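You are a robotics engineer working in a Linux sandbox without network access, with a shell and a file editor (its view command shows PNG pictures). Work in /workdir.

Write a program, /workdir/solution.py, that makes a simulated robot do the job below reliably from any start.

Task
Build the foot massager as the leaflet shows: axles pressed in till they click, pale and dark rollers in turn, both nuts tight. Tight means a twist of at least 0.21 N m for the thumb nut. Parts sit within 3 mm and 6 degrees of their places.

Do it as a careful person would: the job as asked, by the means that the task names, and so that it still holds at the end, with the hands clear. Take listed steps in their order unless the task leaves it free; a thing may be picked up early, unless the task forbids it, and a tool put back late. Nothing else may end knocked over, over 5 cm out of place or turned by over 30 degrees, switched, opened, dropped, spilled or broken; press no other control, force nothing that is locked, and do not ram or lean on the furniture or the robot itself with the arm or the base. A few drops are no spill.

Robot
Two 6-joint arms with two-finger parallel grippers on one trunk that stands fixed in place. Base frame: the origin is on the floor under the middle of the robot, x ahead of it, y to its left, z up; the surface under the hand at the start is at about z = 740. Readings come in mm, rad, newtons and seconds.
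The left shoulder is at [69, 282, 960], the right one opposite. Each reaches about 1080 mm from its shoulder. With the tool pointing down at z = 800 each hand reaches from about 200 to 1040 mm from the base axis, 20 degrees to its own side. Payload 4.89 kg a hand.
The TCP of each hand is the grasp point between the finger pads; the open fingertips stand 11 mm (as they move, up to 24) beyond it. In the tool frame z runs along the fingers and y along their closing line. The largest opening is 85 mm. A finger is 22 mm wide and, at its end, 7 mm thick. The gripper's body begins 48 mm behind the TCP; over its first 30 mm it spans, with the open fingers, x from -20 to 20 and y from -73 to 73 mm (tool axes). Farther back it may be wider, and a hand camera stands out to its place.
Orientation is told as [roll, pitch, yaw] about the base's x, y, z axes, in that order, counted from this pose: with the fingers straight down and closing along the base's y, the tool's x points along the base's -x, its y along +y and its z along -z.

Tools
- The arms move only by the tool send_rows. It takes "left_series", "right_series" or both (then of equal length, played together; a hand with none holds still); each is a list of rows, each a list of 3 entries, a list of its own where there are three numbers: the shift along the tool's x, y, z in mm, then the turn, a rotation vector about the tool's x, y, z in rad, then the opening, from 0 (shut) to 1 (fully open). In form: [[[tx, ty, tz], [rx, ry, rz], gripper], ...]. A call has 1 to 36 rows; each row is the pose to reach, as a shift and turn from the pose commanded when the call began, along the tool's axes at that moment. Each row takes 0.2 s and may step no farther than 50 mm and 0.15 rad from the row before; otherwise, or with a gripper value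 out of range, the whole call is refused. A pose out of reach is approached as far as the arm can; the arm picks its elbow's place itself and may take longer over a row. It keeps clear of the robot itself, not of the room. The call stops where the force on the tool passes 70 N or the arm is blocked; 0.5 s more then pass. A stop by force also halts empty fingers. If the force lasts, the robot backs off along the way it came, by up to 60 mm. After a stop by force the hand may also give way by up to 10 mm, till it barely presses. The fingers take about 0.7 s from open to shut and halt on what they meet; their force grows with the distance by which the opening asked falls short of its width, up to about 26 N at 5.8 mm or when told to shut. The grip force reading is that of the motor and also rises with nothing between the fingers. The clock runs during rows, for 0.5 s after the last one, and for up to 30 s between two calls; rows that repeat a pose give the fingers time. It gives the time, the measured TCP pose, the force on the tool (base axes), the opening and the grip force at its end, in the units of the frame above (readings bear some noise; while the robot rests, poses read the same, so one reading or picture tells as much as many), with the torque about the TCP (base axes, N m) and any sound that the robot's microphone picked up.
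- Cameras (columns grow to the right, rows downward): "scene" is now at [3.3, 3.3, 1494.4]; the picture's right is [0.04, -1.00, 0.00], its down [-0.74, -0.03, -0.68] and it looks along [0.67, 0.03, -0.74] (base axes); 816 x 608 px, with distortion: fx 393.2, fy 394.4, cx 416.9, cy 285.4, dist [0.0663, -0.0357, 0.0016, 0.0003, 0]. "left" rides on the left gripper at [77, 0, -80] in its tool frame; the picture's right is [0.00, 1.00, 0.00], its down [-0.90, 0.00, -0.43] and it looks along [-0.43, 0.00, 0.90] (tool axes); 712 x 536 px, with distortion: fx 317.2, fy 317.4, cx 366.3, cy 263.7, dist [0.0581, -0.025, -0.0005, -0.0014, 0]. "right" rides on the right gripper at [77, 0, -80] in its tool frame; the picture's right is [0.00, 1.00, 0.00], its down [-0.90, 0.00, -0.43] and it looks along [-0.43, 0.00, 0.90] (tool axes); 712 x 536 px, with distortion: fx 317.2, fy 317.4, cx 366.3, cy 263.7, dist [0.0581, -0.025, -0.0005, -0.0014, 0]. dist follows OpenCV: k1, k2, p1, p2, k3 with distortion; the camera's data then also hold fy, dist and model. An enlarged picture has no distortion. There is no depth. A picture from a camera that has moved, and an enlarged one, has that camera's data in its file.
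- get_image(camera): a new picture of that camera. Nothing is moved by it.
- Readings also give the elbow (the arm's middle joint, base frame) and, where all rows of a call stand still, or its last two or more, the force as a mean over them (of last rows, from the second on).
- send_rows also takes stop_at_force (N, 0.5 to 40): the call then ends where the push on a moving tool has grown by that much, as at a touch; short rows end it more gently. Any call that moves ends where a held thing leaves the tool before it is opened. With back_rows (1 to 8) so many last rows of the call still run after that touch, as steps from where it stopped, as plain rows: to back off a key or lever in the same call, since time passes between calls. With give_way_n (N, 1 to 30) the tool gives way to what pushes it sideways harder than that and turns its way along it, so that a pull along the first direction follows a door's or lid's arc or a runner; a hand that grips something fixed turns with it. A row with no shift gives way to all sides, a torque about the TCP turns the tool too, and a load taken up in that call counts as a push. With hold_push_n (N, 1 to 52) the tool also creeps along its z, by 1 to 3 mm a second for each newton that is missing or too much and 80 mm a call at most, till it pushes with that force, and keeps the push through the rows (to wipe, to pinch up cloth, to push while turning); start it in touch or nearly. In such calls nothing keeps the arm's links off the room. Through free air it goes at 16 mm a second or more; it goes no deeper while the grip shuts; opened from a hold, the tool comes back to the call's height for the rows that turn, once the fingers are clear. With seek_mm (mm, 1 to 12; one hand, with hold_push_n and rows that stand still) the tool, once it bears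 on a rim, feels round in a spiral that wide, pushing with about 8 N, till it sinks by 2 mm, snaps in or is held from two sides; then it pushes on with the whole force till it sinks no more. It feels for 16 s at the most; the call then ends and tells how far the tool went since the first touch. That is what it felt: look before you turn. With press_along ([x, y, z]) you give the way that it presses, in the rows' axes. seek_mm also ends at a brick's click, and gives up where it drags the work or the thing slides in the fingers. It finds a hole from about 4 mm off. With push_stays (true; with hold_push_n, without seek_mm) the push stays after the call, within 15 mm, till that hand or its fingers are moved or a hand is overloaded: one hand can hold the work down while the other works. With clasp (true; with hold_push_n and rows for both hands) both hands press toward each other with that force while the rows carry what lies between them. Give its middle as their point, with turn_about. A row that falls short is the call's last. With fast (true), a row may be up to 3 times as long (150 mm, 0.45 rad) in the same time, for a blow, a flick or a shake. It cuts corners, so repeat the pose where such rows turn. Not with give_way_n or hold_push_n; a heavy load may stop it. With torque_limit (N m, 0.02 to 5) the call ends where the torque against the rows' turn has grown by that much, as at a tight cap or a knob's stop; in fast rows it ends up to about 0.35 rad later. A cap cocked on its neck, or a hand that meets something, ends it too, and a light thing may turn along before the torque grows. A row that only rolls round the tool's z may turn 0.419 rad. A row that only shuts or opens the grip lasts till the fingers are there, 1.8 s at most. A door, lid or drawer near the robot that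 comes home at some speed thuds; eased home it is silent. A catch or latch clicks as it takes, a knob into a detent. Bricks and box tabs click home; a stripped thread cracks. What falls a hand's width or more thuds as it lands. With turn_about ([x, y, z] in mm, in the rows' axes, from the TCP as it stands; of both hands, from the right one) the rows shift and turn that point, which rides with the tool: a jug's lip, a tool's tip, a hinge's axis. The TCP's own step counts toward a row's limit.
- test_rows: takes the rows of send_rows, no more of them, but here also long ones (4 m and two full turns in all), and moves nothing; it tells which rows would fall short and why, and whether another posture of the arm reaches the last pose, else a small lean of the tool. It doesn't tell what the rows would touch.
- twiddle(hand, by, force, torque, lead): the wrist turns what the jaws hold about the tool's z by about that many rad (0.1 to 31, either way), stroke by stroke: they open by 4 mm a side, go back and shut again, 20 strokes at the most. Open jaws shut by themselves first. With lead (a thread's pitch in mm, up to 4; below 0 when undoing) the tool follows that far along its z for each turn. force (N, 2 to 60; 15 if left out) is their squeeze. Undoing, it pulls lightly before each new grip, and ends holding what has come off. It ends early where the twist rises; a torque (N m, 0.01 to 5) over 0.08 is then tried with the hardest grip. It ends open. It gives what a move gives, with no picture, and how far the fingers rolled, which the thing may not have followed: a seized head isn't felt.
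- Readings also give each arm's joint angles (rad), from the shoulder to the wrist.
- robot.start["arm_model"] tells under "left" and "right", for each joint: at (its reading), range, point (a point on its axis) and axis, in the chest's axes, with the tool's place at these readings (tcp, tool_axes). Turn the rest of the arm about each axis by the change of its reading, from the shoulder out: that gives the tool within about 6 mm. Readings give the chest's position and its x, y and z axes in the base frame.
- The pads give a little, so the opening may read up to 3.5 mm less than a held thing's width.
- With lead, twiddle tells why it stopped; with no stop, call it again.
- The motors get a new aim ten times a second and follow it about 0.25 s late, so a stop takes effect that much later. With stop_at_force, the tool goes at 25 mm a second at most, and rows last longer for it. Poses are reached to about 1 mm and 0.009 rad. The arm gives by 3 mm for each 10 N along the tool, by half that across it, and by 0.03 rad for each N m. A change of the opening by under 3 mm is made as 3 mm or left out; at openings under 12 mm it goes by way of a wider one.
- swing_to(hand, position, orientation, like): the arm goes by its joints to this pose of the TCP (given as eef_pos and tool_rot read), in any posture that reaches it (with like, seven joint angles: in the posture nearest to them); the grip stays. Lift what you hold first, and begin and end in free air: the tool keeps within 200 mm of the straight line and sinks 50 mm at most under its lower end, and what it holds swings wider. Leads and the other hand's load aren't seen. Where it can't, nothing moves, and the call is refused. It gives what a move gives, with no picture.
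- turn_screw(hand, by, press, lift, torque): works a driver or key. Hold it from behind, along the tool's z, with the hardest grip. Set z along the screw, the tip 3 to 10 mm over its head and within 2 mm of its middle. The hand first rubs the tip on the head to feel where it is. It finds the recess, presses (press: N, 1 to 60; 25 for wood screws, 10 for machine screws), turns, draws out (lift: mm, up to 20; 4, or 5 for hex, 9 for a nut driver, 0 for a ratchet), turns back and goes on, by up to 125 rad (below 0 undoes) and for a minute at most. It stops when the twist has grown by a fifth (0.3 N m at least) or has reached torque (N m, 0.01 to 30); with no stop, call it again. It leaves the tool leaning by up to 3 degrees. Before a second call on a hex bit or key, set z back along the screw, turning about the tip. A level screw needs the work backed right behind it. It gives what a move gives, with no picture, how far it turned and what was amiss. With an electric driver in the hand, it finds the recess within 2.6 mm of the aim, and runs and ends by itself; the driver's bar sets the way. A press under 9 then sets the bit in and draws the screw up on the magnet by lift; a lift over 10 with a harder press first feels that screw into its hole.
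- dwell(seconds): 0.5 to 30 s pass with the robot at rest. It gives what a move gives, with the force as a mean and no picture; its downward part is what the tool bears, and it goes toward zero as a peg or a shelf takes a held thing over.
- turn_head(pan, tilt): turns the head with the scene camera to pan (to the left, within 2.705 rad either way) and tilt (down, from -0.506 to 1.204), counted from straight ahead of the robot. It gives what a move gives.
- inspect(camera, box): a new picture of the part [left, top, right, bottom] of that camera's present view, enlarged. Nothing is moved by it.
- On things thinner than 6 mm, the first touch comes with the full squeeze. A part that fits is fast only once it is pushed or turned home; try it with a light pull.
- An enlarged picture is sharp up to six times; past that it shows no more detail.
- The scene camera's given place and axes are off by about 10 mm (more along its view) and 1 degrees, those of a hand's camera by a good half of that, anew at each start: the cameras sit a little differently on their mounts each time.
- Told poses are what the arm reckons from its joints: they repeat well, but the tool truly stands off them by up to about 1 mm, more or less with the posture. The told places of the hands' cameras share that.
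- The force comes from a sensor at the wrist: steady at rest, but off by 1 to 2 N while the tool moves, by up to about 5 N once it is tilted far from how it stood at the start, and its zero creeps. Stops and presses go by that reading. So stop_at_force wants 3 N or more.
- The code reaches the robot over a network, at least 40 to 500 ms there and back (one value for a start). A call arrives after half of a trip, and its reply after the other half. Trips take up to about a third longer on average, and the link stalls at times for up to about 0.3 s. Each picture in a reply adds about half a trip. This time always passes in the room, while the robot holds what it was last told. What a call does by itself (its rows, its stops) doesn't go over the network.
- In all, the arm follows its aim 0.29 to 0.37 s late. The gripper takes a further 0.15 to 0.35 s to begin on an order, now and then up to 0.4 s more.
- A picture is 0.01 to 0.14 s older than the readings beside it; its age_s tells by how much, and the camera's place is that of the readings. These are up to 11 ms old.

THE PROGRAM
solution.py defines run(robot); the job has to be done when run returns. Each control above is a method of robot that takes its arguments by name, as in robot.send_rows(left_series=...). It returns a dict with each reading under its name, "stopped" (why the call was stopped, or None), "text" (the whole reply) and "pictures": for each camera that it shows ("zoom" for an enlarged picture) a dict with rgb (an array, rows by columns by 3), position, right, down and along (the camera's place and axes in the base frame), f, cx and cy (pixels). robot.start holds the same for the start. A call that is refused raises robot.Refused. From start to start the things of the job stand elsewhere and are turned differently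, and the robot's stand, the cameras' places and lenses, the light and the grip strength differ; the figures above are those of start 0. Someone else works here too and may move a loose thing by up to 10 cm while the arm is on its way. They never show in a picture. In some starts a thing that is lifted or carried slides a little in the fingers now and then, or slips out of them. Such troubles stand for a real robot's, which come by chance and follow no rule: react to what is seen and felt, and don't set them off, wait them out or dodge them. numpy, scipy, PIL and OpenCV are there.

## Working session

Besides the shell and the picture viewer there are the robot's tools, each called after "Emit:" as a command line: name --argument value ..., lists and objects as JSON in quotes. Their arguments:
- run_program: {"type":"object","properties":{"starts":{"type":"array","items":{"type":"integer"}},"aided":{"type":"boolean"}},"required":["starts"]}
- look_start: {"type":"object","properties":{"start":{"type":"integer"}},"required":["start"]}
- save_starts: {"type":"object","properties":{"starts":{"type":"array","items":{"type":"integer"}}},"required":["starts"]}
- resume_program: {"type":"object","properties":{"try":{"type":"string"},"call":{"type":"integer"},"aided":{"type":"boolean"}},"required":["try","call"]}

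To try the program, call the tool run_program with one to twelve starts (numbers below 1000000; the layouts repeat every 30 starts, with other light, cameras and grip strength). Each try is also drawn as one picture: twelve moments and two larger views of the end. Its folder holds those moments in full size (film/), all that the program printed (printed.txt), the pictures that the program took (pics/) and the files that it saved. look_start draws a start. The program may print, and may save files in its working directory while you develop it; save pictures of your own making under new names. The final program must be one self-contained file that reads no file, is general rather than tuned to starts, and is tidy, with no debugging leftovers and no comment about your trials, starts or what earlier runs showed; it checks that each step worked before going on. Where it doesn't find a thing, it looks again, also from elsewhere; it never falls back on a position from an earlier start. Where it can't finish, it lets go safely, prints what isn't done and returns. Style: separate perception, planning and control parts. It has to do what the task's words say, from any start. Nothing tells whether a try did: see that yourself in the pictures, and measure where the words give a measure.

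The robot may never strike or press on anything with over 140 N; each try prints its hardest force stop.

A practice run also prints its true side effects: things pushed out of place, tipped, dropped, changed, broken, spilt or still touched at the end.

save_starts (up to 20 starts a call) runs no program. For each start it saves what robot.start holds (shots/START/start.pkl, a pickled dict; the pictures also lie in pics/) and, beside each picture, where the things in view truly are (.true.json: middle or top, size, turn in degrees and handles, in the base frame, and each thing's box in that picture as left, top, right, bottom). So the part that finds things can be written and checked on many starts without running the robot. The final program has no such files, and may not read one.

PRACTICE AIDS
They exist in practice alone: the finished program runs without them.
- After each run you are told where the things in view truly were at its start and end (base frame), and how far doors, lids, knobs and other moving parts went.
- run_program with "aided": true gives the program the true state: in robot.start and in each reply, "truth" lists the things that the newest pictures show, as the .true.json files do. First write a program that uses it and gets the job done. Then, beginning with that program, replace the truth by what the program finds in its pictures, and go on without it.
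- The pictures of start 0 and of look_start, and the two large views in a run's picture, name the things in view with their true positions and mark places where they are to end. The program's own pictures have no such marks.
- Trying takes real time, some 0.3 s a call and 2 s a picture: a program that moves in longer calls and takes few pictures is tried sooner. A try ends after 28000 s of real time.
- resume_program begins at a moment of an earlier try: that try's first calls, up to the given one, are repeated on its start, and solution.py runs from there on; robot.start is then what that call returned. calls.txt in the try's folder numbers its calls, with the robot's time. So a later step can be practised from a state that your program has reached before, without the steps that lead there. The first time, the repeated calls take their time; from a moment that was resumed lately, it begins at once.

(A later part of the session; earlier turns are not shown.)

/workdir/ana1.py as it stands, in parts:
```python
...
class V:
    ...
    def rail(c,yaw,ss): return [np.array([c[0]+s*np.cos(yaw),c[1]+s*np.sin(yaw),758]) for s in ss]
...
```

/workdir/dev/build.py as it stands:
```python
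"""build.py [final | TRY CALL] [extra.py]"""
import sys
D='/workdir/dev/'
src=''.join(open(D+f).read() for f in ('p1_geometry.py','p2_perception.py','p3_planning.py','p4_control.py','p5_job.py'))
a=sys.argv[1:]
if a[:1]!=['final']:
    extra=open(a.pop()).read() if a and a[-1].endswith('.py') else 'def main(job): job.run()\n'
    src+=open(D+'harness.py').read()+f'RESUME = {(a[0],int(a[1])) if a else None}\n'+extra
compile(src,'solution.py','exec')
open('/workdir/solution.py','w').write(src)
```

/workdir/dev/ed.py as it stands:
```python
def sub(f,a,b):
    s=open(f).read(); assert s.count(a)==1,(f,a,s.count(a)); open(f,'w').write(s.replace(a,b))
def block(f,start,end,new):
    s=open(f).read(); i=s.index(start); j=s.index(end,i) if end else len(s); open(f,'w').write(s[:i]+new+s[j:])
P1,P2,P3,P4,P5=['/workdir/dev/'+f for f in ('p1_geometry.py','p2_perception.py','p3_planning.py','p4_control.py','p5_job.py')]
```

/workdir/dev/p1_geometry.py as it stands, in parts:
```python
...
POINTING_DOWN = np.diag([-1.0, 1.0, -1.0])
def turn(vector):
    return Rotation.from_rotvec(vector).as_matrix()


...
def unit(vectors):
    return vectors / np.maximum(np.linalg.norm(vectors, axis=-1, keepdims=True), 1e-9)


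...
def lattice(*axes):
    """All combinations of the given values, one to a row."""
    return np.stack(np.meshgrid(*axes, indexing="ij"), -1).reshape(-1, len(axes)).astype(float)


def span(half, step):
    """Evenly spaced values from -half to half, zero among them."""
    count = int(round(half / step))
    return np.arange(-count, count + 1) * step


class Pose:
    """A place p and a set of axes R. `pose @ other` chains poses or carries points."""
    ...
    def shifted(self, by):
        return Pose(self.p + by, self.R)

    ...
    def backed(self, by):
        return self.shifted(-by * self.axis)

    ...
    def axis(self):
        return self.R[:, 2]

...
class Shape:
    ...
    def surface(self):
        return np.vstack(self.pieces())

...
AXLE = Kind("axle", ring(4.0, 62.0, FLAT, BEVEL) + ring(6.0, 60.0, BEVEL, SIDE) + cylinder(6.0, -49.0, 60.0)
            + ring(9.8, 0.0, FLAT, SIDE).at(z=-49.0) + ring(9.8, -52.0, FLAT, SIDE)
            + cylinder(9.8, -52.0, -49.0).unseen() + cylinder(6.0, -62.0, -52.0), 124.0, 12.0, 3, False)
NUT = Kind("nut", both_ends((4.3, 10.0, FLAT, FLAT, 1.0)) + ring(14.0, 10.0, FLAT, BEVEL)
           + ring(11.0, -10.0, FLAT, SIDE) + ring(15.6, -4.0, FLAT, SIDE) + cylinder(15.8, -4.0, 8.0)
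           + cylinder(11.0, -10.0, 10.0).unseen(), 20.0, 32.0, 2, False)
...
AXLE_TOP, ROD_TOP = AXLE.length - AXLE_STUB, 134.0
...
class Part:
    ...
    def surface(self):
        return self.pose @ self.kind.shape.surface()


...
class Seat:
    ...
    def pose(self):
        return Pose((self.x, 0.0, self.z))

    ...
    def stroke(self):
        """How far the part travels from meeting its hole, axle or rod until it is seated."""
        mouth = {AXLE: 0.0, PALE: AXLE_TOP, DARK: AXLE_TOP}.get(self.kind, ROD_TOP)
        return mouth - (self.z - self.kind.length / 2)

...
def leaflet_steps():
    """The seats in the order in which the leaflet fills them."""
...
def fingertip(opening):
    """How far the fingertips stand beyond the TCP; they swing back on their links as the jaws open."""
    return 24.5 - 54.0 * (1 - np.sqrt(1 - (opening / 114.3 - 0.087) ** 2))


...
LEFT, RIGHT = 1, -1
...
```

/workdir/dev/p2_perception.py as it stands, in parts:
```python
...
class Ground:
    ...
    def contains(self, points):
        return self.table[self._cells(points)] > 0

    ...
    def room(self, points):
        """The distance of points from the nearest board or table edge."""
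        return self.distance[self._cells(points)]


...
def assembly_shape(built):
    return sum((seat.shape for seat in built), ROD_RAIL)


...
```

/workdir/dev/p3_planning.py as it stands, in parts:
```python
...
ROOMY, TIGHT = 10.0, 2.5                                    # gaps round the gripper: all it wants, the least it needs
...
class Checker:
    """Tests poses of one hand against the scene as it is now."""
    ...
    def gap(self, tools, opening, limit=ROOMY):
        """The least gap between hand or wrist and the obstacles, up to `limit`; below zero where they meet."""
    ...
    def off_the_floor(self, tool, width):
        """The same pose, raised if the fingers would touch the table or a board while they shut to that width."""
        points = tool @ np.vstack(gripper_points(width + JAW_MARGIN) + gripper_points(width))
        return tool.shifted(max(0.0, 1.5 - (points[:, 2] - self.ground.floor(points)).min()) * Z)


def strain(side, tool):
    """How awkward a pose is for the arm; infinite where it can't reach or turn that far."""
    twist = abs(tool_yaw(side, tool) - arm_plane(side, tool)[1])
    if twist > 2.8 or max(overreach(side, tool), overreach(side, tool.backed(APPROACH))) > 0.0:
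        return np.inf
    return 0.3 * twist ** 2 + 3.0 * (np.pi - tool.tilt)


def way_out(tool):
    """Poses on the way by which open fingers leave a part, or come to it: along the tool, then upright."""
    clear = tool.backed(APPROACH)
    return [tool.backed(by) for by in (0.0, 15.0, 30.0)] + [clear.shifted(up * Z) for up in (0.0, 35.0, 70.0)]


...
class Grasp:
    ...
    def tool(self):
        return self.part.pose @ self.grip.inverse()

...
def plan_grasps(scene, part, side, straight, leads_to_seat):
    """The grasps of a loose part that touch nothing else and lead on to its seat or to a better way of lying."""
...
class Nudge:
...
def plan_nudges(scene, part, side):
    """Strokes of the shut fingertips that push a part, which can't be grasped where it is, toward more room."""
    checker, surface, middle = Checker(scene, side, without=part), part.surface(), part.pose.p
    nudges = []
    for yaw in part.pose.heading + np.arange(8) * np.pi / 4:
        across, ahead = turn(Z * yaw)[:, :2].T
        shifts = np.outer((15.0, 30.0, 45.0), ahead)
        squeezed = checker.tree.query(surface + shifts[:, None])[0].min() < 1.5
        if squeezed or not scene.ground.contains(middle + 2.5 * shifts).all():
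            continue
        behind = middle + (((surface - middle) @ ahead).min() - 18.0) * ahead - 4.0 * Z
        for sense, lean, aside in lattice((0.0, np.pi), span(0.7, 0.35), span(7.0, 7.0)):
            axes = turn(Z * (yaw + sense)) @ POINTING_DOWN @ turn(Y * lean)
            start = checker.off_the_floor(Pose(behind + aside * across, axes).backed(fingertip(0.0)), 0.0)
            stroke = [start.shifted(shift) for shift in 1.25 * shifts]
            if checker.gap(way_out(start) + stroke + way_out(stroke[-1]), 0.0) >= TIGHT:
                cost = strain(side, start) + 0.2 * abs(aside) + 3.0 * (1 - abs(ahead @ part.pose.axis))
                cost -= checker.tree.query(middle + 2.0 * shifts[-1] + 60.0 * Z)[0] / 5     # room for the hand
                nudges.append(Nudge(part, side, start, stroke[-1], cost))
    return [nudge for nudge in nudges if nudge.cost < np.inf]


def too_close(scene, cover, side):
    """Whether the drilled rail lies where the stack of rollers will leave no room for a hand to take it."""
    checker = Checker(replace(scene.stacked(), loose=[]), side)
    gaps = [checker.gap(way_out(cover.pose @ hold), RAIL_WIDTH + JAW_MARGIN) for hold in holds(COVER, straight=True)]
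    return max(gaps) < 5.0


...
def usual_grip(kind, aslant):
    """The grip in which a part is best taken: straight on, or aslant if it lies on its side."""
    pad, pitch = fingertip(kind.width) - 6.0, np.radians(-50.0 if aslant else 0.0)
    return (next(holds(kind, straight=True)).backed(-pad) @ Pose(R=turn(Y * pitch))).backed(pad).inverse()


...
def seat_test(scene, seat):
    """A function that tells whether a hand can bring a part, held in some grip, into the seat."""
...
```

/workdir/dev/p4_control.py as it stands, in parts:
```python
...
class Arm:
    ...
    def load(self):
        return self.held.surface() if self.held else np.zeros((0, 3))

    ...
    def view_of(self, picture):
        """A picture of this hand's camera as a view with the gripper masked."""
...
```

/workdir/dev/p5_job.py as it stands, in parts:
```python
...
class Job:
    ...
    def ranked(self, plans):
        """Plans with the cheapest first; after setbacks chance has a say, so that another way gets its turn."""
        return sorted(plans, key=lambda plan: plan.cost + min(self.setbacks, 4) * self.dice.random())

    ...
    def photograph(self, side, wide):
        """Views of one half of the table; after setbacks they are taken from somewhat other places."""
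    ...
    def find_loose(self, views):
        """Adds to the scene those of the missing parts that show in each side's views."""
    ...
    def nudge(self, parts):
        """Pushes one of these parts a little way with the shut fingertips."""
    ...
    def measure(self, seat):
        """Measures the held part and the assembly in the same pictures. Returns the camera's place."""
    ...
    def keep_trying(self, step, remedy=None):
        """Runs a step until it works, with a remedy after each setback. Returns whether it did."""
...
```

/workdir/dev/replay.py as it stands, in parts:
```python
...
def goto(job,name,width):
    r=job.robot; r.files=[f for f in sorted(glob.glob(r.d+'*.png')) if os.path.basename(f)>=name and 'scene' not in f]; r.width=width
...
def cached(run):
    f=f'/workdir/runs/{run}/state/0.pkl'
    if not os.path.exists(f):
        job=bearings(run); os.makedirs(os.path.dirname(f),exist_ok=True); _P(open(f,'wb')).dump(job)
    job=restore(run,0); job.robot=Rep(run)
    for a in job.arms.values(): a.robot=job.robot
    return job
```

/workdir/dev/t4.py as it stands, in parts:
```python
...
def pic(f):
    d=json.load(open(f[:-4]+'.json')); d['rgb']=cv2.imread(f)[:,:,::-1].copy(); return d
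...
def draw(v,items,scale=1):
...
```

```bash
cd /workdir/runs/029_start25/pics; ls | grep png | tail -50 | tr '\n' ' '; echo; tail -175 ../calls.txt | head -125 | awk '{printf "%s:%s:%s ", $1,$2,substr($4,1,4)}'
```

```text
319_zoom.png 324_right.png 330_right.png 336_right.png 337_zoom.png 343_right.png 349_right.png 366_left.png 372_left.png 373_zoom.png 378_left.png 385_right.png 391_right.png 392_zoom.png 394_right.png 395_zoom.png 400_right.png 406_right.png 412_right.png 413_zoom.png 418_right.png 424_right.png 430_right.png 435_right.png 440_right.png 447_right.png 448_zoom.png 454_right.png 459_left.png 466_right.png 489_right.png 497_right.png 514_left.png 520_left.png 521_zoom.png 527_left.png 528_zoom.png 534_left.png 535_zoom.png 547_left.png 550_left.png 553_left.png 555_left.png 560_left.png 566_left.png 567_zoom.png 574_left.png 579_right.png 585_left.png 607_left.png 
381:1005.7:send 382:1010.6:send 383:1012.5:send 384:1014.1:send 385:1014.5:get_ 386:1016.6:test 387:1018.1:send 388:1021.5:send 389:1028.1:send 390:1028.5:get_ 391:1030.2:send 392:1032.7:send 393:1035.0:send 394:1036.2:test 395:1043.0:send 396:1043.4:get_ 397:1043.9:insp 398:1046.7:send 399:1049.4:send 400:1070.0:twid 401:1071.7:send 402:1073.1:send 403:1073.5:get_ 404:1079.4:send 405:1080.8:send 406:1085.4:send 407:1091.7:send 408:1092.0:get_ 409:1094.9:send 410:1097.5:send 411:1100.1:send 412:1103.6:send 413:1109.0:send 414:1109.4:get_ 415:1112.3:send 416:1114.6:send 417:1136.4:twid 418:1137.9:send 419:1159.7:twid 420:1161.1:send 421:1192.0:twid 422:1193.4:send 423:1214.6:twid 424:1216.0:send 425:1246.8:twid 426:1248.2:send 427:1278.7:twid 428:1280.1:send 429:1312.5:twid 430:1314.9:send 431:1316.3:send 432:1317.9:send 433:1319.4:send 434:1319.7:get_ 435:1322.8:send 436:1324.2:send 437:1330.8:send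 438:1335.3:send 439:1335.7:test 440:1338.5:send 441:1344.9:send 442:1345.3:get_ 443:1347.1:send 444:1349.5:send 445:1351.1:send 446:1352.4:test 447:1356.5:send 448:1358.8:send 449:1361.2:send 450:1362.8:send 451:1364.3:send 452:1367.7:send 453:1370.9:send 454:1371.5:test 455:1375.8:send 456:1384.0:send 457:1387.7:send 458:1388.0:get_ 459:1389.8:send 460:1392.3:send 461:1394.8:send 462:1396.1:test 463:1402.3:send 464:1402.6:get_ 465:1403.2:insp 466:1406.1:send 467:1408.3:send 468:1409.8:send 469:1410.4:test 470:1412.8:send 471:1413.2:get_ 472:1413.7:insp 473:1416.7:send 474:1419.0:send 475:1420.4:send 476:1421.1:test 477:1423.5:send 478:1423.9:get_ 479:1424.5:insp 480:1427.2:send 481:1429.5:send 482:1430.9:send 483:1432.2:test 484:1437.0:send 485:1445.2:send 486:1447.6:send 487:1449.2:send 488:1450.7:send 489:1452.9:send 490:1455.2:send 491:1455.7:get_ 492:1459.0:send 493:1459.4:get_ 494:1462.3:send 495:1464.5:send 496:1464.9:get_ 497:1467.8:send 498:1468.1:get_ 499:1476.1:test 500:1479.1:send 501:1487.4:send 502:1489.4:send 503:1489.8:get_ 504:1491.6:send 505:1494.2:send 
```

```bash
cd /workdir; python3 - <<'E'
exec(open('/workdir/dev/ed.py').read())
block(P5,"        if arm.aim.p[2] > deep_enough and kind is AXLE:     # its foot","        return arm.aim.p[2] <= deep_enough\n\n    def lower_aslant","")
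E
cat > dev/r25.py <<'E'
exec(open('/workdir/dev/replay.py').read())
job=cached('029_start25'); sc=job.scene; S=leaflet_steps(); arm=job.working=job.arms[LEFT]
sc.built=S[:-1]; seat=S[-1]; sc.rail=Pose((780,72,757.3),turn(Z*np.radians(84.)));ims=[]
def meas(name):
    goto(job,name,30); v0=job.robot.files[:2]; eye=job.measure(seat); h=arm.held.pose; P=arm.tool@h
    print(name,'grip',h.p,'gaxis',h.axis*1000,'world axis',P.axis*1000,'nut-rod',P.p-sc.rail@np.array([seat.x,0,ROD_TOP]),'tool',arm.tool.p,'rail',sc.rail.p,np.degrees(sc.rail.heading).round(2),sc.rail.axis*1000)
    ims.append(draw(arm.view_of(pic(v0[1])),[(NUT.shape,P),(assembly_shape(sc.built),sc.rail)]))
arm.held=Part(NUT,usual_grip(NUT,False)); print(arm.held.pose.p)
for n in ('520','527','534'): meas(n)
arm.held=Part(NUT,usual_grip(NUT,False)); meas('566')
cv2.imwrite('/workdir/dev/s25b.png',np.vstack([np.hstack(ims[:2]),np.hstack(ims[2:4])]))
E
time python3 dev/r25.py; for f in runs/028_start2*/log.txt runs/020_start1[678]/log.txt runs/019*/log.txt; do awk '/^== /{p=($0~/nut/ && $0!~/tighten/)} p&&/stop_at_force.: 7/{print}' $f | cut -c1-140; done
```

```text
[ 0.    0.   17.99]
520 grip [-2.04  0.32 17.11] gaxis [  -2.04    4.84 -999.99] world axis [  5.95  -3.84 999.97] nut-rod [ -1.78 -27.16  38.88] tool [788.19 155.48 948.25] rail [780.35  73.11 758.2 ] 84.86 [   0.43   -0.56 1000.  ]
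527 grip [-2.52  0.32 17.43] gaxis [   8.48    9.36 -999.92] world axis [  1.71   5.45 999.98] nut-rod [ -2.69 -28.74  38.03] tool [787.08 154.54 947.63] rail [780.27  73.24 758.14] 84.86 [   0.51   -0.22 1000.  ]
534 grip [-2.23  0.35 17.25] gaxis [  -1.29   10.49 -999.94] world axis [  1.99  -4.38 999.99] nut-rod [ -2.72 -27.62  38.46] tool [787.46 154.84 947.93] rail [780.47  72.76 758.17] 84.72 [   0.43   -0.49 1000.  ]
566 grip [-1.42  0.32 16.88] gaxis [  -3.76    2.44 -999.99] world axis [  4.53  -6.55 999.97] nut-rod [ -3.32 -28.27  38.59] tool [787.6  152.69 947.77] rail [780.82  72.07 758.28] 84.59 [   0.41   -0.16 1000.  ]
  #401 892.4 send r n11 {'stop_at_force': 7.0} [662.7, -179.2, 914.0] [-0.002, 0.0, 1.086] F [0.1, 0.0, 0.4] M 0.01 w 31.2 39.9 stopped in r
  #456 1199.9 send r n11 {'stop_at_force': 7.0} [764.8, 11.6, 913.9] [0.0, 0.0, 1.085] F [0.6, 0.3, 0.8] M -0.02 w 31.2 39.7 stopped in row 
  #423 943.0 send r n11 {'stop_at_force': 7.0} [756.4, 19.6, 913.1] [0.0, 0.002, 1.836] F [-1.3, -0.6, 0.0] M -0.01 w 32.0 28.7 stopped in r
  #491 1265.5 send l n11 {'stop_at_force': 7.0} [700.2, 227.4, 913.0] [0.0, -0.003, -1.299] F [0.0, 0.1, 1.7] M 0.04 w 32.0 28.2 stopped in 
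  #400 854.6 send r n11 {'stop_at_force': 7.0} [733.6, -123.9, 913.7] [0.0, 0.0, -1.131] F [0.0, -0.7, 1.5] M 0.01 w 29.6 31.8 stopped in ro
  #452 1160.6 send r n11 {'stop_at_force': 7.0} [640.4, 72.3, 913.3] [0.002, -0.002, 2.011] F [0.1, 1.2, 2.4] M 0.03 w 31.6 32.3 stopped in 
  #382 843.7 send r n11 {'stop_at_force': 7.0} [716.5, -127.1, 913.5] [0.0, 0.0, 1.506] F [1.2, -0.6, 0.6] M 0.02 w 29.5 34.8 stopped in row
  #448 1170.2 send r n11 {'stop_at_force': 7.0} [730.5, 88.9, 912.7] [-0.003, 0.0, 1.503] F [-0.6, -0.5, 1.3] M 0.02 w 29.5 34.9 stopped in 
  #392 853.2 send r n11 {'stop_at_force': 7.0} [692.0, -85.4, 913.1] [-0.002, 0.0, 1.337] F [-0.2, 0.1, 1.4] M 0.03 w 31.5 26.7 stopped in r
  #444 1149.0 send r n11 {'stop_at_force': 7.0} [742.5, 125.9, 916.7] [0.0, -0.001, 1.332] F [0.3, -0.4, 0.9] M 0.01 w 29.7 26.8 stopped in 
  #422 994.3 send r n11 {'stop_at_force': 7.0} [638.5, -46.9, 914.7] [0.0, 0.002, 1.538] F [0.0, 0.3, 0.2] M 0.01 w 31.6 31.2 stopped in row
  #474 1294.5 send r n11 {'stop_at_force': 7.0} [645.4, 167.9, 914.7] [0.005, -0.002, 1.534] F [0.1, 0.3, 0.6] M 0.03 w 29.5 30.9 stopped in
  #394 852.7 send r n11 {'stop_at_force': 7.0} [789.4, -27.7, 913.2] [0.002, -0.004, -1.131] F [0.5, -0.8, 1.2] M 0.0 w 31.6 40.5 stopped in
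  #448 1171.4 send r n11 {'stop_at_force': 7.0} [697.0, 168.7, 913.6] [-0.004, 0.002, 2.0] F [1.0, -0.1, 1.3] M 0.01 w 29.6 40.5 stopped in 
  #395 1063.9 send r n11 {'stop_at_force': 7.0} [714.0, -123.3, 913.7] [0.0, 0.0, 1.592] F [-1.7, -0.1, 1.2] M 0.03 w 32.0 31.8 stopped in r
  #447 1379.5 send r n11 {'stop_at_force': 7.0} [707.6, 91.9, 913.6] [-0.002, 0.0, 1.593] F [-0.7, 0.0, 1.7] M 0.03 w 30.8 31.0 stopped in r
  #385 1009.9 send r n11 {'stop_at_force': 7.0} [723.1, -136.4, 913.7] [-0.001, 0.005, 1.677] F [0.1, -0.2, 0.5] M 0.0 w 29.6 36.2 stopped i
  #437 1322.2 send r n11 {'stop_at_force': 7.0} [699.8, 79.3, 913.7] [0.002, 0.002, 1.674] F [0.5, -0.1, 0.1] M 0.01 w 29.6 36.2 stopped in 
  #461 1042.3 send r n11 {'stop_at_force': 7.0} [679.4, -81.1, 913.4] [0.0, 0.0, 1.566] F [-0.5, -0.6, 1.3] M 0.0 w 31.2 28.6 stopped in row
  #513 1334.6 send r n11 {'stop_at_force': 7.0} [680.5, 134.6, 916.1] [0.0, -0.001, 1.567] F [-1.4, -0.9, 1.0] M -0.01 w 32.0 28.8 stopped i
  #403 1066.9 send r n11 {'stop_at_force': 7.0} [694.1, -114.8, 915.6] [-0.004, 0.003, 1.468] F [0.3, -0.7, 0.6] M 0.01 w 29.7 43.1 stopped 
  #455 1396.3 send r n11 {'stop_at_force': 7.0} [716.3, 99.6, 916.2] [0.0, -0.002, 1.478] F [0.0, 0.3, 0.7] M 0.0 w 29.7 42.6 stopped in row
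real	0m46.157s
user	0m45.533s
sys	0m0.832s
```

View /workdir/dev/s25b.png

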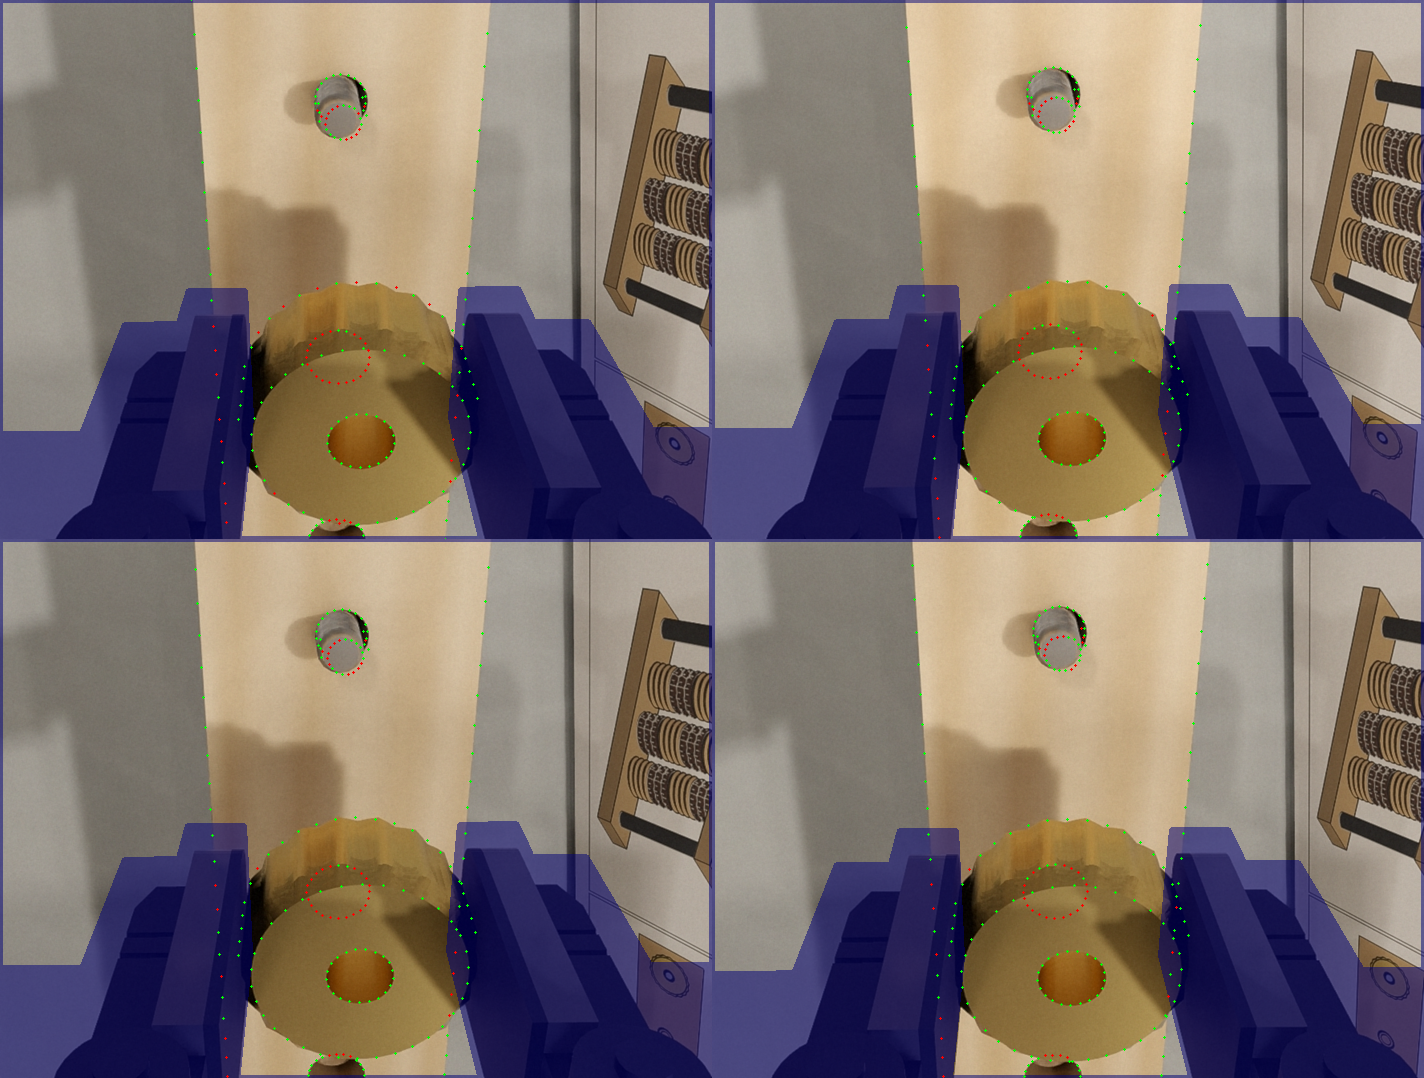

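```bash
cd /workdir; sed -n '/^class Checker/,/^def /p' dev/p3_planning.py | head -70; sed -n '/^class Nudge/,/^def /p' dev/p3_planning.py; cat > dev/r27d.py <<'E'
exec(open('/workdir/dev/replay.py').read())
job=cached('029_start27'); sc=job.scene; S=leaflet_steps(); arm=job.working=job.arms[LEFT]; job.out={LEFT}
sc.rail=Pose((741.9,151.4,757.4),sc.rail.R); sc.built=S[:2]; out=[]
for name in ('172','207','268'):
    sc.loose=[p for p in sc.loose if p.kind is not AXLE]; goto(job,name,85); views=job.photograph(LEFT,False); job.find_loose({LEFT:views})
    for p in sc.loose:
        if p.kind is AXLE: print(name,p.pose.p,p.pose.axis,p.pose.heading); out.append((p.pose.p,p.pose.R))
pickle.dump(out,open('/workdir/dev/ax27.pkl','wb'))
L=sc.leaflet; print(len(L)); 
for z in (745,780,820,900,1000):
    m=np.abs(L[:,2]-z)<6
    if m.any(): q=L[m]; print(z,q[q[:,1].argmin()],q[q[:,1].argmax()],q[:,0].min())
E
time python3 dev/r27d.py
```

```text
class Checker:
    """Tests poses of one hand against the scene as it is now."""

    def __init__(self, scene, side, without=None):
        self.side = side
        self.points = scene.obstacles(without)
        self.tree = cKDTree(self.points)
        self.ground = scene.ground

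    def gap(self, tools, opening, limit=ROOMY):
        """The least gap between hand or wrist and the obstacles, up to `limit`; below zero where they meet."""
        low, high = gripper_boxes(opening).transpose(1, 0, 2)[:, :, None]
        least = limit
        for tool in tools:
            local = tool.inverse() @ self.points
            local = local[((local > low.min(0) - limit) & (local < high.max(0) + limit)).all(1)]
            balls = wrist_balls(self.side, tool)
            wrist = min(self.tree.query(balls)[0].min(), balls[:, 2].min() - BOARD) - WRIST_RADIUS
            least = min(np.maximum(low - local, local - high).max(2).min(initial=least), wrist)
            if least < TIGHT:
                break
        return least

    def passes(self, tool, opening, load, margin=18.0):
        """Whether the hand and its load, given as points in the tool frame, are well clear of everything."""
        return min([self.gap([tool], opening, margin), *self.tree.query(tool @ load)[0]]) >= margin

    def off_the_floor(self, tool, width):
        """The same pose, raised if the fingers would touch the table or a board while they shut to that width."""
        points = tool @ np.vstack(gripper_points(width + JAW_MARGIN) + gripper_points(width))
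        return tool.shifted(max(0.0, 1.5 - (points[:, 2] - self.ground.floor(points)).min()) * Z)


def strain(side, tool):
class Nudge:
    part: Part
    side: int
    start: Pose
    end: Pose
    cost: float


def plan_nudges(scene, part, side):
207 [864.   163.15 746.13] [ 0.29  0.96 -0.04] -1.8651812726655568
2145
745 [844.65 -76.4  750.97] [911.82 350.37 743.95] 840.8679029915542
780 [859.78 -78.92 779.05] [930.74 347.22 779.05] 859.784469043594
820 [882.48 -82.7  821.18] [949.66 344.07 814.16] 878.7010350956339
900 [927.88 -90.26 905.42] [995.06 336.51 898.4 ] 924.1007936205293
1000 [ 980.85  -99.08 1003.71] [1048.02  327.69  996.69] 977.0671785662408
real	0m31.392s
user	0m31.082s
sys	0m0.419s
```

```bash
cd /workdir; cat > dev/r27e.py <<'E'
exec(open('/workdir/dev/replay.py').read())
job=cached('029_start27'); sc=job.scene; S=leaflet_steps()
sc.rail=Pose((741.9,151.4,757.4),sc.rail.R); sc.built=S[:2]; sc.loose=[p for p in sc.loose if p.kind is not AXLE]
p0,R0=pickle.load(open('/workdir/dev/ax27.pkl','rb'))[0]; part=Part(AXLE,Pose(p0,R0)); sc.loose.append(part)
ch=Checker(sc,LEFT,without=part); surf=part.surface(); mid=part.pose.p; print('now',ch.tree.query(surf)[0].min())
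for d in (-.3,-.15,0,.15,.3):
  for s in (0,np.pi):
    yaw=part.pose.heading+s+d; across,ahead=turn(Z*yaw)[:,:2].T[::-1]; shifts=np.outer((15.,30.,45.),ahead)
    across,ahead=turn(Z*yaw)[:,:2].T; shifts=np.outer((15.,30.,45.),ahead); print(d,s,ahead,ch.tree.query(surf+shifts[:,None])[0].min(1),sc.ground.contains(mid+2.5*shifts)) if d==0 else 0
for k in range(8):
    yaw=part.pose.heading+k*np.pi/4; across,ahead=turn(Z*yaw)[:,:2].T; shifts=np.outer((15.,30.,45.),ahead)
    behind=mid+(((surf-mid)@ahead).min()-18.)*ahead-4*Z; best=[]
    for sense,lean,aside in lattice((0.,np.pi),span(.7,.35),span(7.,7.)):
        axes=turn(Z*(yaw+sense))@POINTING_DOWN@turn(Y*lean); st=ch.off_the_floor(Pose(behind+aside*across,axes).backed(fingertip(0.)),0.); stroke=[st.shifted(s) for s in 1.25*shifts]
        best.append((round(ch.gap(way_out(st)+stroke+way_out(stroke[-1]),0.),1),round(strain(LEFT,st),1),sense,lean,aside))
    print(k,ahead,ch.tree.query(surf+shifts[:,None])[0].min(1),sc.ground.contains(mid+2.5*shifts),np.array(sorted(best)[::-1][:3]).round(1).tolist())
lt=seat_test(sc,S[2]); ax=part.pose.axis*(1,1,0)
for d in (0,30,60,90,120,150,180):
    for back in (0,10,20):
        part.pose=Pose(p0+d*unit(np.array([.16,.987,0]))-back*X,R0); t=time.time(); print(d,back,len(plan_grasps(sc,part,LEFT,False,lt)),len(plan_nudges(sc,part,LEFT)),end=' | ')
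    print()
E
time python3 dev/r27e.py; grep -n "ROOMY, TIGHT" dev/p3_planning.py; sed -n '/^def gripper_boxes/,/^def /p' dev/p1_geometry.py
```

```text
now 3.4624476438666876
0 0 [ 0.96 -0.29  0.  ] [1.66 1.07 7.38] [ True  True  True]
0 3.141592653589793 [-0.96  0.29  0.  ] [15.6  29.54 20.73] [ True  True  True]
0 [ 0.96 -0.29  0.  ] [1.66 1.07 7.38] [ True  True  True] [[1.9, 2.0, 0.0, -0.4, 7.0], [1.9, 1.6, 3.1, 0.4, 7.0], [1.1, 2.1, 0.0, -0.4, 0.0]]
1 [0.88 0.47 0.  ] [2.29 0.52 2.15] [ True  True  True] [[1.8, inf, 0.0, 0.7, -7.0], [1.4, 2.7, 3.1, -0.4, -7.0], [1.2, 1.5, 3.1, 0.0, 0.0]]
2 [0.29 0.96 0.  ] [1.31 0.28 0.85] [ True  True  True] [[5.2, 0.0, 0.0, 0.0, 0.0], [3.1, inf, 3.1, 0.4, 7.0], [1.3, 0.0, 0.0, 0.0, 7.0]]
3 [-0.47  0.88  0.  ] [ 9.88 18.53 27.33] [ True  True  True] [[-6.3, 2.7, 3.1, 0.4, -7.0], [-6.3, 1.2, 0.0, -0.4, -7.0], [-7.8, 2.7, 3.1, 0.4, 0.0]]
4 [-0.96  0.29  0.  ] [15.6  29.54 20.73] [ True  True  True] [[-12.7, 2.9, 0.0, -0.7, 0.0], [-12.7, 2.8, 3.1, 0.7, 0.0], [-12.9, 2.9, 0.0, -0.7, 7.0]]
5 [-0.88 -0.47  0.  ] [12.28 23.7  35.27] [ True  True  True] [[-13.2, 3.3, 0.0, 0.7, 7.0], [-13.2, 2.5, 3.1, -0.7, 7.0], [-13.2, 2.4, 0.0, 0.4, -7.0]]
6 [-0.29 -0.96  0.  ] [5.34 6.4  7.2 ] [ True  True  True] [[-2.9, 1.1, 3.1, -0.4, 0.0], [-2.9, 0.0, 3.1, 0.0, 7.0], [-2.9, 0.0, 3.1, 0.0, 0.0]]
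7 [ 0.47 -0.88  0.  ] [1.4  1.9  1.37] [ True  True  True] [[1.3, 1.1, 3.1, 0.4, 0.0], [-0.8, 1.1, 3.1, 0.4, 7.0], [-0.8, 1.1, 3.1, 0.4, -7.0]]
0 0 0 0 | 0 10 0 1 | 0 20 4 0 | 
30 0 0 0 | 30 10 0 0 | 30 20 4 0 | 
60 0 0 2 | 60 10 0 0 | 60 20 4 0 | 
90 0 0 0 | 90 10 0 2 | 90 20 2 3 | 
120 0 0 5 | 120 10 0 4 | 120 20 0 6 | 
150 0 0 9 | 150 10 0 22 | 150 20 2 28 | 
180 0 4 13 | 180 10 2 44 | 180 20 7 34 | 
9:ROOMY, TIGHT = 10.0, 2.5                                    # gaps round the gripper: all it wants, the least it needs
def gripper_boxes(opening):
    """The gripper as boxes in the tool frame, each a pair of opposite corners; the fingers' boxes come first."""
    gap, tip = opening / 2, fingertip(opening)
    finger = [((-11, gap, tip - 9), (11, gap + 8, tip)),
              ((-11, gap, tip - 38), (11, gap + 15, tip - 9)),
              ((-15, gap, tip - 48), (15, gap + 30, tip - 36)),
              ((-20, min(gap, 20), PALM), (20, 55 + gap * 0.42, min(tip - 48, -34)))]
    mirrored = [((a[0], -b[1], a[2]), (b[0], -a[1], b[2])) for a, b in finger]
    body = [((-20, -73, -78), (20, 73, PALM)), ((-40, -55, -260), (40, 55, -78)),
            ((-62, -20, -133), (-35, 20, -89)), ((35, -17, -120), (101, 17, -71))]
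    return np.array(finger + mirrored + body, float)


def gripper_points(opening):
real	0m17.279s
user	0m17.400s
sys	0m0.068s
```

```bash
cd /workdir; python3 - <<'E'
exec(open('/workdir/dev/ed.py').read())
sub(P3,'''        if squeezed or not scene.ground.contains(middle + 2.5 * shifts).all():
''','''        glides = part.kind.slender and abs(ahead @ part.pose.axis) > 0.95     # end on, it slides along what it meets
        if (squeezed and not glides) or not scene.ground.contains(middle + 2.5 * shifts).all():
''')
sub(P3,"cost = strain(side, start) + 0.2 * abs(aside) + 3.0 * (1 - abs(ahead @ part.pose.axis))","cost = strain(side, start) + 0.2 * abs(aside) + 3.0 * (1 - abs(ahead @ part.pose.axis)) + 4.0 * squeezed")
E
awk 'length>120' dev/p[1-5]*.py
cat > dev/r27f.py <<'E'
exec(open('/workdir/dev/replay.py').read())
job=cached('029_start27'); sc=job.scene; S=leaflet_steps()
sc.rail=Pose((741.9,151.4,757.4),sc.rail.R); sc.built=S[:2]; sc.loose=[p for p in sc.loose if p.kind is not AXLE]
p0,R0=pickle.load(open('/workdir/dev/ax27.pkl','rb'))[0]; part=Part(AXLE,Pose(p0,R0)); sc.loose.append(part); lt=seat_test(sc,S[2])
n=unit(np.array([426.8,-67.2,0])); f0=np.array([911.8,350.4,0])@n-4; t=np.array([-n[1],n[0],0])
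for i in range(8):
    job.setbacks=i+2; g=plan_grasps(sc,part,LEFT,False,lt); N=job.ranked([p for s in (LEFT,RIGHT) for p in plan_nudges(sc,part,s)]); print(i,part.pose.p,part.pose.axis,'grasps',len(g),'nudges',len(N),[(p.side,unit(p.end.p-p.start.p)[:2].round(1).tolist(),round(p.cost,1)) for p in N[:3]])
    if g or not N: break
    d=unit(N[0].end.p-N[0].start.p); part.pose=part.pose.shifted(42*d)
    for _ in range(60):   # the leading end is turned off the leaflet's foot
        s=part.surface(); lead=s[(s@n).argmax()]
        if lead@n<=f0 or lead[1]>352: break
        rear=part.pose.p-62*unit(part.pose.axis*(1,1,0))*np.sign(part.pose.axis@d); T=turn(Z*.004*np.sign(np.cross(lead-rear,-n)[2])); part.pose=Pose(rear+T@(part.pose.p-rear),T@part.pose.R)
E
time python3 dev/r27f.py
```

```text
0 [864.   163.15 746.13] [ 0.29  0.96 -0.04] grasps 0 nudges 2 [(1, [0.3, 1.0], np.float64(-2.8)), (-1, [0.3, 1.0], np.float64(1.3))]
1 [873.08 204.2  746.13] [ 0.24  0.97 -0.04] grasps 0 nudges 1 [(1, [0.2, 1.0], np.float64(-7.3))]
2 [881.47 245.37 746.13] [ 0.21  0.98 -0.04] grasps 0 nudges 1 [(1, [-0.2, -1.0], np.float64(-7.6))]
3 [872.53 204.33 746.13] [ 0.21  0.98 -0.04] grasps 0 nudges 2 [(1, [0.2, 1.0], np.float64(-7.8)), (1, [0.2, 1.0], np.float64(-6.4))]
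4 [881.47 245.37 746.13] [ 0.21  0.98 -0.04] grasps 0 nudges 1 [(1, [-0.2, -1.0], np.float64(-7.6))]
5 [872.53 204.33 746.13] [ 0.21  0.98 -0.04] grasps 0 nudges 2 [(1, [0.2, 1.0], np.float64(-7.8)), (1, [0.2, 1.0], np.float64(-6.4))]
6 [881.47 245.37 746.13] [ 0.21  0.98 -0.04] grasps 0 nudges 1 [(1, [-0.2, -1.0], np.float64(-7.6))]
7 [872.53 204.33 746.13] [ 0.21  0.98 -0.04] grasps 0 nudges 2 [(1, [0.2, 1.0], np.float64(-7.8)), (1, [0.2, 1.0], np.float64(-6.4))]
real	0m13.660s
user	0m13.676s
sys	0m0.099s
```

```bash
cd /workdir; python3 - <<'E'
exec(open('/workdir/dev/ed.py').read())
block(P3,"def plan_nudges(scene, part, side):","def too_close(",'''def nudge_ways(part):
    """Directions and lengths of the pushes to consider. A fallen slender part can also go a long way end on."""
    ways = [(turn(Z * (part.pose.heading + k * np.pi / 4)) @ X, 45.0) for k in range(8)]
    if part.kind.slender and part.pose.tilt > 1.2:
        lengthwise = unit(part.pose.axis * (1, 1, 0))
        ways += [(turn(Z * (end + askew)) @ lengthwise, length)
                 for end, askew, length in lattice((0.0, np.pi), span(0.14, 0.14), (90.0, 135.0))]
    return ways


def plan_nudges(scene, part, side):
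    """Strokes of the shut fingertips that push a part, which can't be grasped where it is, toward more room."""
    checker, surface, middle = Checker(scene, side, without=part), part.surface(), part.pose.p
    nudges = []
    for ahead, length in nudge_ways(part):
        across, shifts = np.cross(ahead, Z), np.outer(np.arange(15.0, length + 1.0, 15.0), ahead)
        squeezed = checker.tree.query(surface + shifts[:, None])[0].min() < 1.5
        glides = part.kind.slender and abs(ahead @ part.pose.axis) > 0.95     # end on, it slides along what it meets
        if (squeezed and not glides) or not scene.ground.contains(middle + shifts + 70.0 * ahead).all():
            continue
        end = middle + 62.0 * glides * np.sign(-ahead @ part.pose.axis) * part.pose.axis * (1, 1, 0)
        behind = end + (((surface - end) @ ahead).min() - 18.0) * ahead - 4.0 * Z
        for sense, lean, aside in lattice((0.0, np.pi), span(0.7, 0.35), span(7.0, 7.0)):
            axes = turn(Z * (np.arctan2(across[1], across[0]) + sense)) @ POINTING_DOWN @ turn(Y * lean)
            start = checker.off_the_floor(Pose(behind + aside * across, axes).backed(fingertip(0.0)), 0.0)
            stroke = [start.shifted(shift + 11.0 * ahead) for shift in shifts]
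            if checker.gap(way_out(start) + stroke + way_out(stroke[-1]), 0.0) >= TIGHT:
                cost = strain(side, start) + 0.2 * abs(aside) + 3.0 * (1 - abs(ahead @ part.pose.axis))
                cost += 4.0 * squeezed + 0.05 * length
                cost -= checker.tree.query(middle + shifts[-1] + 45.0 * ahead + 60.0 * Z)[0] / 5   # room for the hand
                nudges.append(Nudge(part, side, start, stroke[-1], cost))
    return [nudge for nudge in nudges if nudge.cost < np.inf]


''')
sub(P3,"end = middle + 62.0 * glides * np.sign(-ahead @ part.pose.axis) * part.pose.axis * (1, 1, 0)","end = middle - glides * part.kind.length / 2 * np.sign(ahead @ part.pose.axis) * part.pose.axis * (1, 1, 0)")
sub('/workdir/dev/r27f.py',"part.pose.shifted(42*d)","part.pose.shifted((np.linalg.norm(N[0].end.p-N[0].start.p)-13)*d)")
sub('/workdir/dev/r27f.py',"round(p.cost,1))","round(float(p.cost),1),int(np.linalg.norm(p.end.p-p.start.p)))")
E
awk 'length>120' dev/p[1-5]*.py; time python3 dev/r27f.py
```

```text
0 [864.   163.15 746.13] [ 0.29  0.96 -0.04] grasps 0 nudges 4 [(1, [0.2, 1.0], -4.6, 101), (1, [0.2, 1.0], -3.2, 100), (1, [0.3, 1.0], -0.6, 55)]
1 [877.53 250.11 746.13] [ 0.29  0.96 -0.04] grasps 0 nudges 1 [(1, [-0.3, -1.0], -7.4, 56)]
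2 [865.05 208.96 746.13] [ 0.29  0.96 -0.04] grasps 0 nudges 0 []
real	0m14.297s
user	0m14.367s
sys	0m0.104s
```

```bash
cd /workdir; sed -i 's/lattice((0.0, np.pi), span(0.7, 0.35), span(7.0, 7.0))/lattice((0.0, np.pi), span(0.7, 0.175), span(7.0, 7.0))/' dev/p3_planning.py; time python3 dev/r27f.py
```

```text
0 [864.   163.15 746.13] [ 0.29  0.96 -0.04] grasps 0 nudges 7 [(1, [0.2, 1.0], -4.6, 101), (1, [0.2, 1.0], -3.2, 100), (1, [0.2, 1.0], -2.7, 100)]
1 [877.53 250.11 746.13] [ 0.29  0.96 -0.04] grasps 0 nudges 2 [(1, [-0.3, -1.0], -7.4, 56), (1, [-0.3, -1.0], -6.8, 56)]
2 [865.05 208.96 746.13] [ 0.29  0.96 -0.04] grasps 0 nudges 1 [(1, [0.3, 1.0], -3.8, 56)]
3 [877.53 250.11 746.13] [ 0.29  0.96 -0.04] grasps 0 nudges 2 [(1, [-0.3, -1.0], -7.4, 56), (1, [-0.3, -1.0], -6.8, 56)]
4 [865.05 208.96 746.13] [ 0.29  0.96 -0.04] grasps 0 nudges 1 [(1, [0.3, 1.0], -3.8, 56)]
5 [877.53 250.11 746.13] [ 0.29  0.96 -0.04] grasps 0 nudges 2 [(1, [-0.3, -1.0], -6.8, 56), (1, [-0.3, -1.0], -7.4, 56)]
6 [865.05 208.96 746.13] [ 0.29  0.96 -0.04] grasps 0 nudges 1 [(1, [0.3, 1.0], -3.8, 56)]
7 [877.53 250.11 746.13] [ 0.29  0.96 -0.04] grasps 0 nudges 2 [(1, [-0.3, -1.0], -7.4, 56), (1, [-0.3, -1.0], -6.8, 56)]
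real	1m12.755s
user	1m11.009s
sys	0m0.135s
```

```bash
cd /workdir; cp dev/bak5/p3_planning.py dev/p3_planning.py; diff dev/bak5/p5_job.py dev/p5_job.py; tail -12 dev/mock.py | cut -c1-220; cat > dev/tmp.py <<'E'
ATTEMPTS = 1
def main(job):
    S = leaflet_steps()
    _lu = Job.line_up
    def lu(s, seat):
        seated, plan = _lu(s, seat); return seated.shifted((0.4, 1.0, 0)), plan
    Job.line_up = lu
    job.keep_trying(partial(job.complete, S[2]))
    print('secured', len(job.secured))
E
python3 dev/build.py 022_start15 101 dev/tmp.py
```

```text
313a314,320
>     def probe(self, seat, seated, short, force):
>         """Brings the held part down from just over its seat until it is in or meets something."""
>         arm, start = self.working, seated.shifted((seat.stroke + 8.0) * Z)
>         arm.move(*([start.at_height(arm.aim.p[2])] if seat.kind is COVER else []), start)
>         arm.sounds = ""
>         arm.feel(seated.shifted((short or -3.0) * Z), force, step=2.5 if seat.stroke < 35.0 else 5.0)
> 
315c322
<         """Lowers the held part into its seat, and finds the opening if it meets a rim. Returns whether it is in."""
---
>         """Lowers the held part into its seat, and feels for the opening if it meets a rim. Returns whether it is in."""
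317,320c324,334
<         deep_enough = seated.p[2] + short + (10.5 if kind is NUT else 4.0)
<         unbent = arm.tool.R     # the wrist gives a little under a push
<         slant = unbent[:, 2] * (1, 1, 0) * (kind is AXLE)
<         lead = 1.5 * slant      # the foot of an axle that is held aslant shies back as it touches
---
>         deep_enough = seated.p[2] + short + {NUT: 10.5, AXLE: 2.5}.get(kind, 4.0)
>         self.probe(seat, seated, short, 12.0 if kind is AXLE else 7.0)
>         if arm.aim.p[2] > deep_enough and kind in (AXLE, SLEEVE, COVER):
>             arm.seek()
>         return arm.aim.p[2] <= deep_enough
> 
>     def lower_aslant(self, seat, seated):
>         """Lowers an axle that is held aslant. It pivots in the fingers at a touch, so its foot is guided by sight."""
>         arm, deep_enough = self.working, seated.p[2] + 4.0
>         unbent = arm.tool.R                     # the wrist gives a little under a push
>         lead = 1.5 * unbent[:, 2] * (1, 1, 0)   # and the foot shies back
322,327c336
<             start = seated.shifted(lead + (seat.stroke + 8.0) * Z)
<             arm.move(*([start.at_height(arm.aim.p[2])] if kind is COVER else []), start)
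<             arm.sounds = ""
<             arm.feel(seated.shifted(lead + (short or -3.0) * Z), force=7.0, step=2.5 if seat.stroke < 35.0 else 5.0)
<             if arm.aim.p[2] > deep_enough and kind is not NUT and np.linalg.norm(slant) < 0.4:
<                 arm.seek()
---
>             self.probe(seat, seated.shifted(lead), 0.0, 7.0)
330,331c339
<             if kind is not AXLE:
<                 break
---
>             deep_enough = min(deep_enough, arm.aim.p[2] - 4.0)
337d344
<         arm.move(arm.aim.at_height(start.p[2]))
345c352,353
<             if self.lower(seat, seated, plan.short):
---
>             aslant = kind is AXLE and pitch_of(arm.held.pose) < -0.4
>             if self.lower_aslant(seat, seated) if aslant else self.lower(seat, seated, plan.short):
346a355
>             arm.move(arm.aim.at_height(seated.p[2] + seat.stroke + 8.0))
    def f(a,goal,**k): moves.append((a.aim.p,goal)); return _feel(a,goal,**k)
    Arm.feel=f; _nu(s,parts); Arm.feel=_feel
    if moves:
        d=moves[-1][1].p-moves[-1][0]; parts[0].pose=parts[0].pose.shifted(d*.82); s.robot.log.append(f' push{d[:2].round().astype(int).tolist()}lean{180-np.degrees(moves[-1][1].tilt):.0f} ')
Job.nudge=_nu2
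_co=Job.complete
def _co2(s,seat):
    for k in range(4):
        try: return _co(s,seat)
        except Setback as e:
            if 'where it lay' not in str(e) or k==3: raise
Job.complete=_co2
```

Emit:
resume_program --try "022_start15" --call 101

```text
start 15: the program ran to its end; ended at 368 s after 38 calls; force stops 0; side effects: none; picture: runs/031_start15/film.png
truly, at the start (base frame, mm): rod rail middle [704.0, -7.0, 816.0], turned -96.0 degrees; pale roller middle [584.0, 357.0, 760.0], turned 79.0 degrees; dark roller middle [680.0, -235.0, 760.0], turned -90.0 degrees; pale roller middle [578.0, -216.0, 760.0], turned -36.0 degrees; dark roller middle [707.0, 358.0, 760.0], turned 74.0 degrees; pale roller middle [603.0, 288.0, 760.0], turned -91.0 degrees; dark roller middle [751.0, -328.0, 760.0], turned -167.0 degrees; pale roller middle [602.0, -315.0, 760.0], turned -90.0 degrees; dark roller middle [705.0, 280.0, 760.0], turned -174.0 degrees; pale roller middle [572.0, 183.0, 760.0], turned 45.0 degrees; dark roller middle [680.0, -395.0, 760.0], turned -90.0 degrees; pale roller middle [602.0, -417.0, 760.0], turned -61.0 degrees; dark roller middle [706.0, 206.0, 760.0], turned 18.0 degrees; spacer sleeve middle [760.0, -220.0, 799.0], turned -90.0 degrees; spacer sleeve middle [760.0, -280.0, 799.0], turned -90.0 degrees; drilled rail middle [581.0, 2.0, 749.0], turned -110.0 degrees
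truly, at the end (base frame, mm): rod rail middle [705.0, -7.0, 816.0], turned -96.0 degrees; dark roller middle [680.0, -235.0, 760.0], turned -90.0 degrees; pale roller middle [578.0, -216.0, 760.0], turned -36.0 degrees; dark roller middle [707.0, 358.0, 760.0], turned 74.0 degrees; dark roller middle [751.0, -328.0, 760.0], turned -167.0 degrees; pale roller middle [602.0, -315.0, 760.0], turned -90.0 degrees; dark roller middle [680.0, -395.0, 760.0], turned -90.0 degrees; pale roller middle [602.0, -417.0, 760.0], turned -61.0 degrees; dark roller middle [706.0, 206.0, 760.0], turned 18.0 degrees; spacer sleeve middle [760.0, -220.0, 799.0], turned -90.0 degrees; spacer sleeve middle [760.0, -280.0, 799.0], turned -90.0 degrees; drilled rail middle [581.0, 2.0, 749.0], turned -110.0 degrees; axle middle [710.0, 45.0, 809.0], turned -6.0 degrees; axle middle [705.0, -7.0, 809.0], turned 174.0 degrees; axle middle [700.0, -58.0, 809.0], turned -173.0 degrees; thumb nut middle [829.0, -386.0, 750.0], turned 173.0 degrees
secured 3
```

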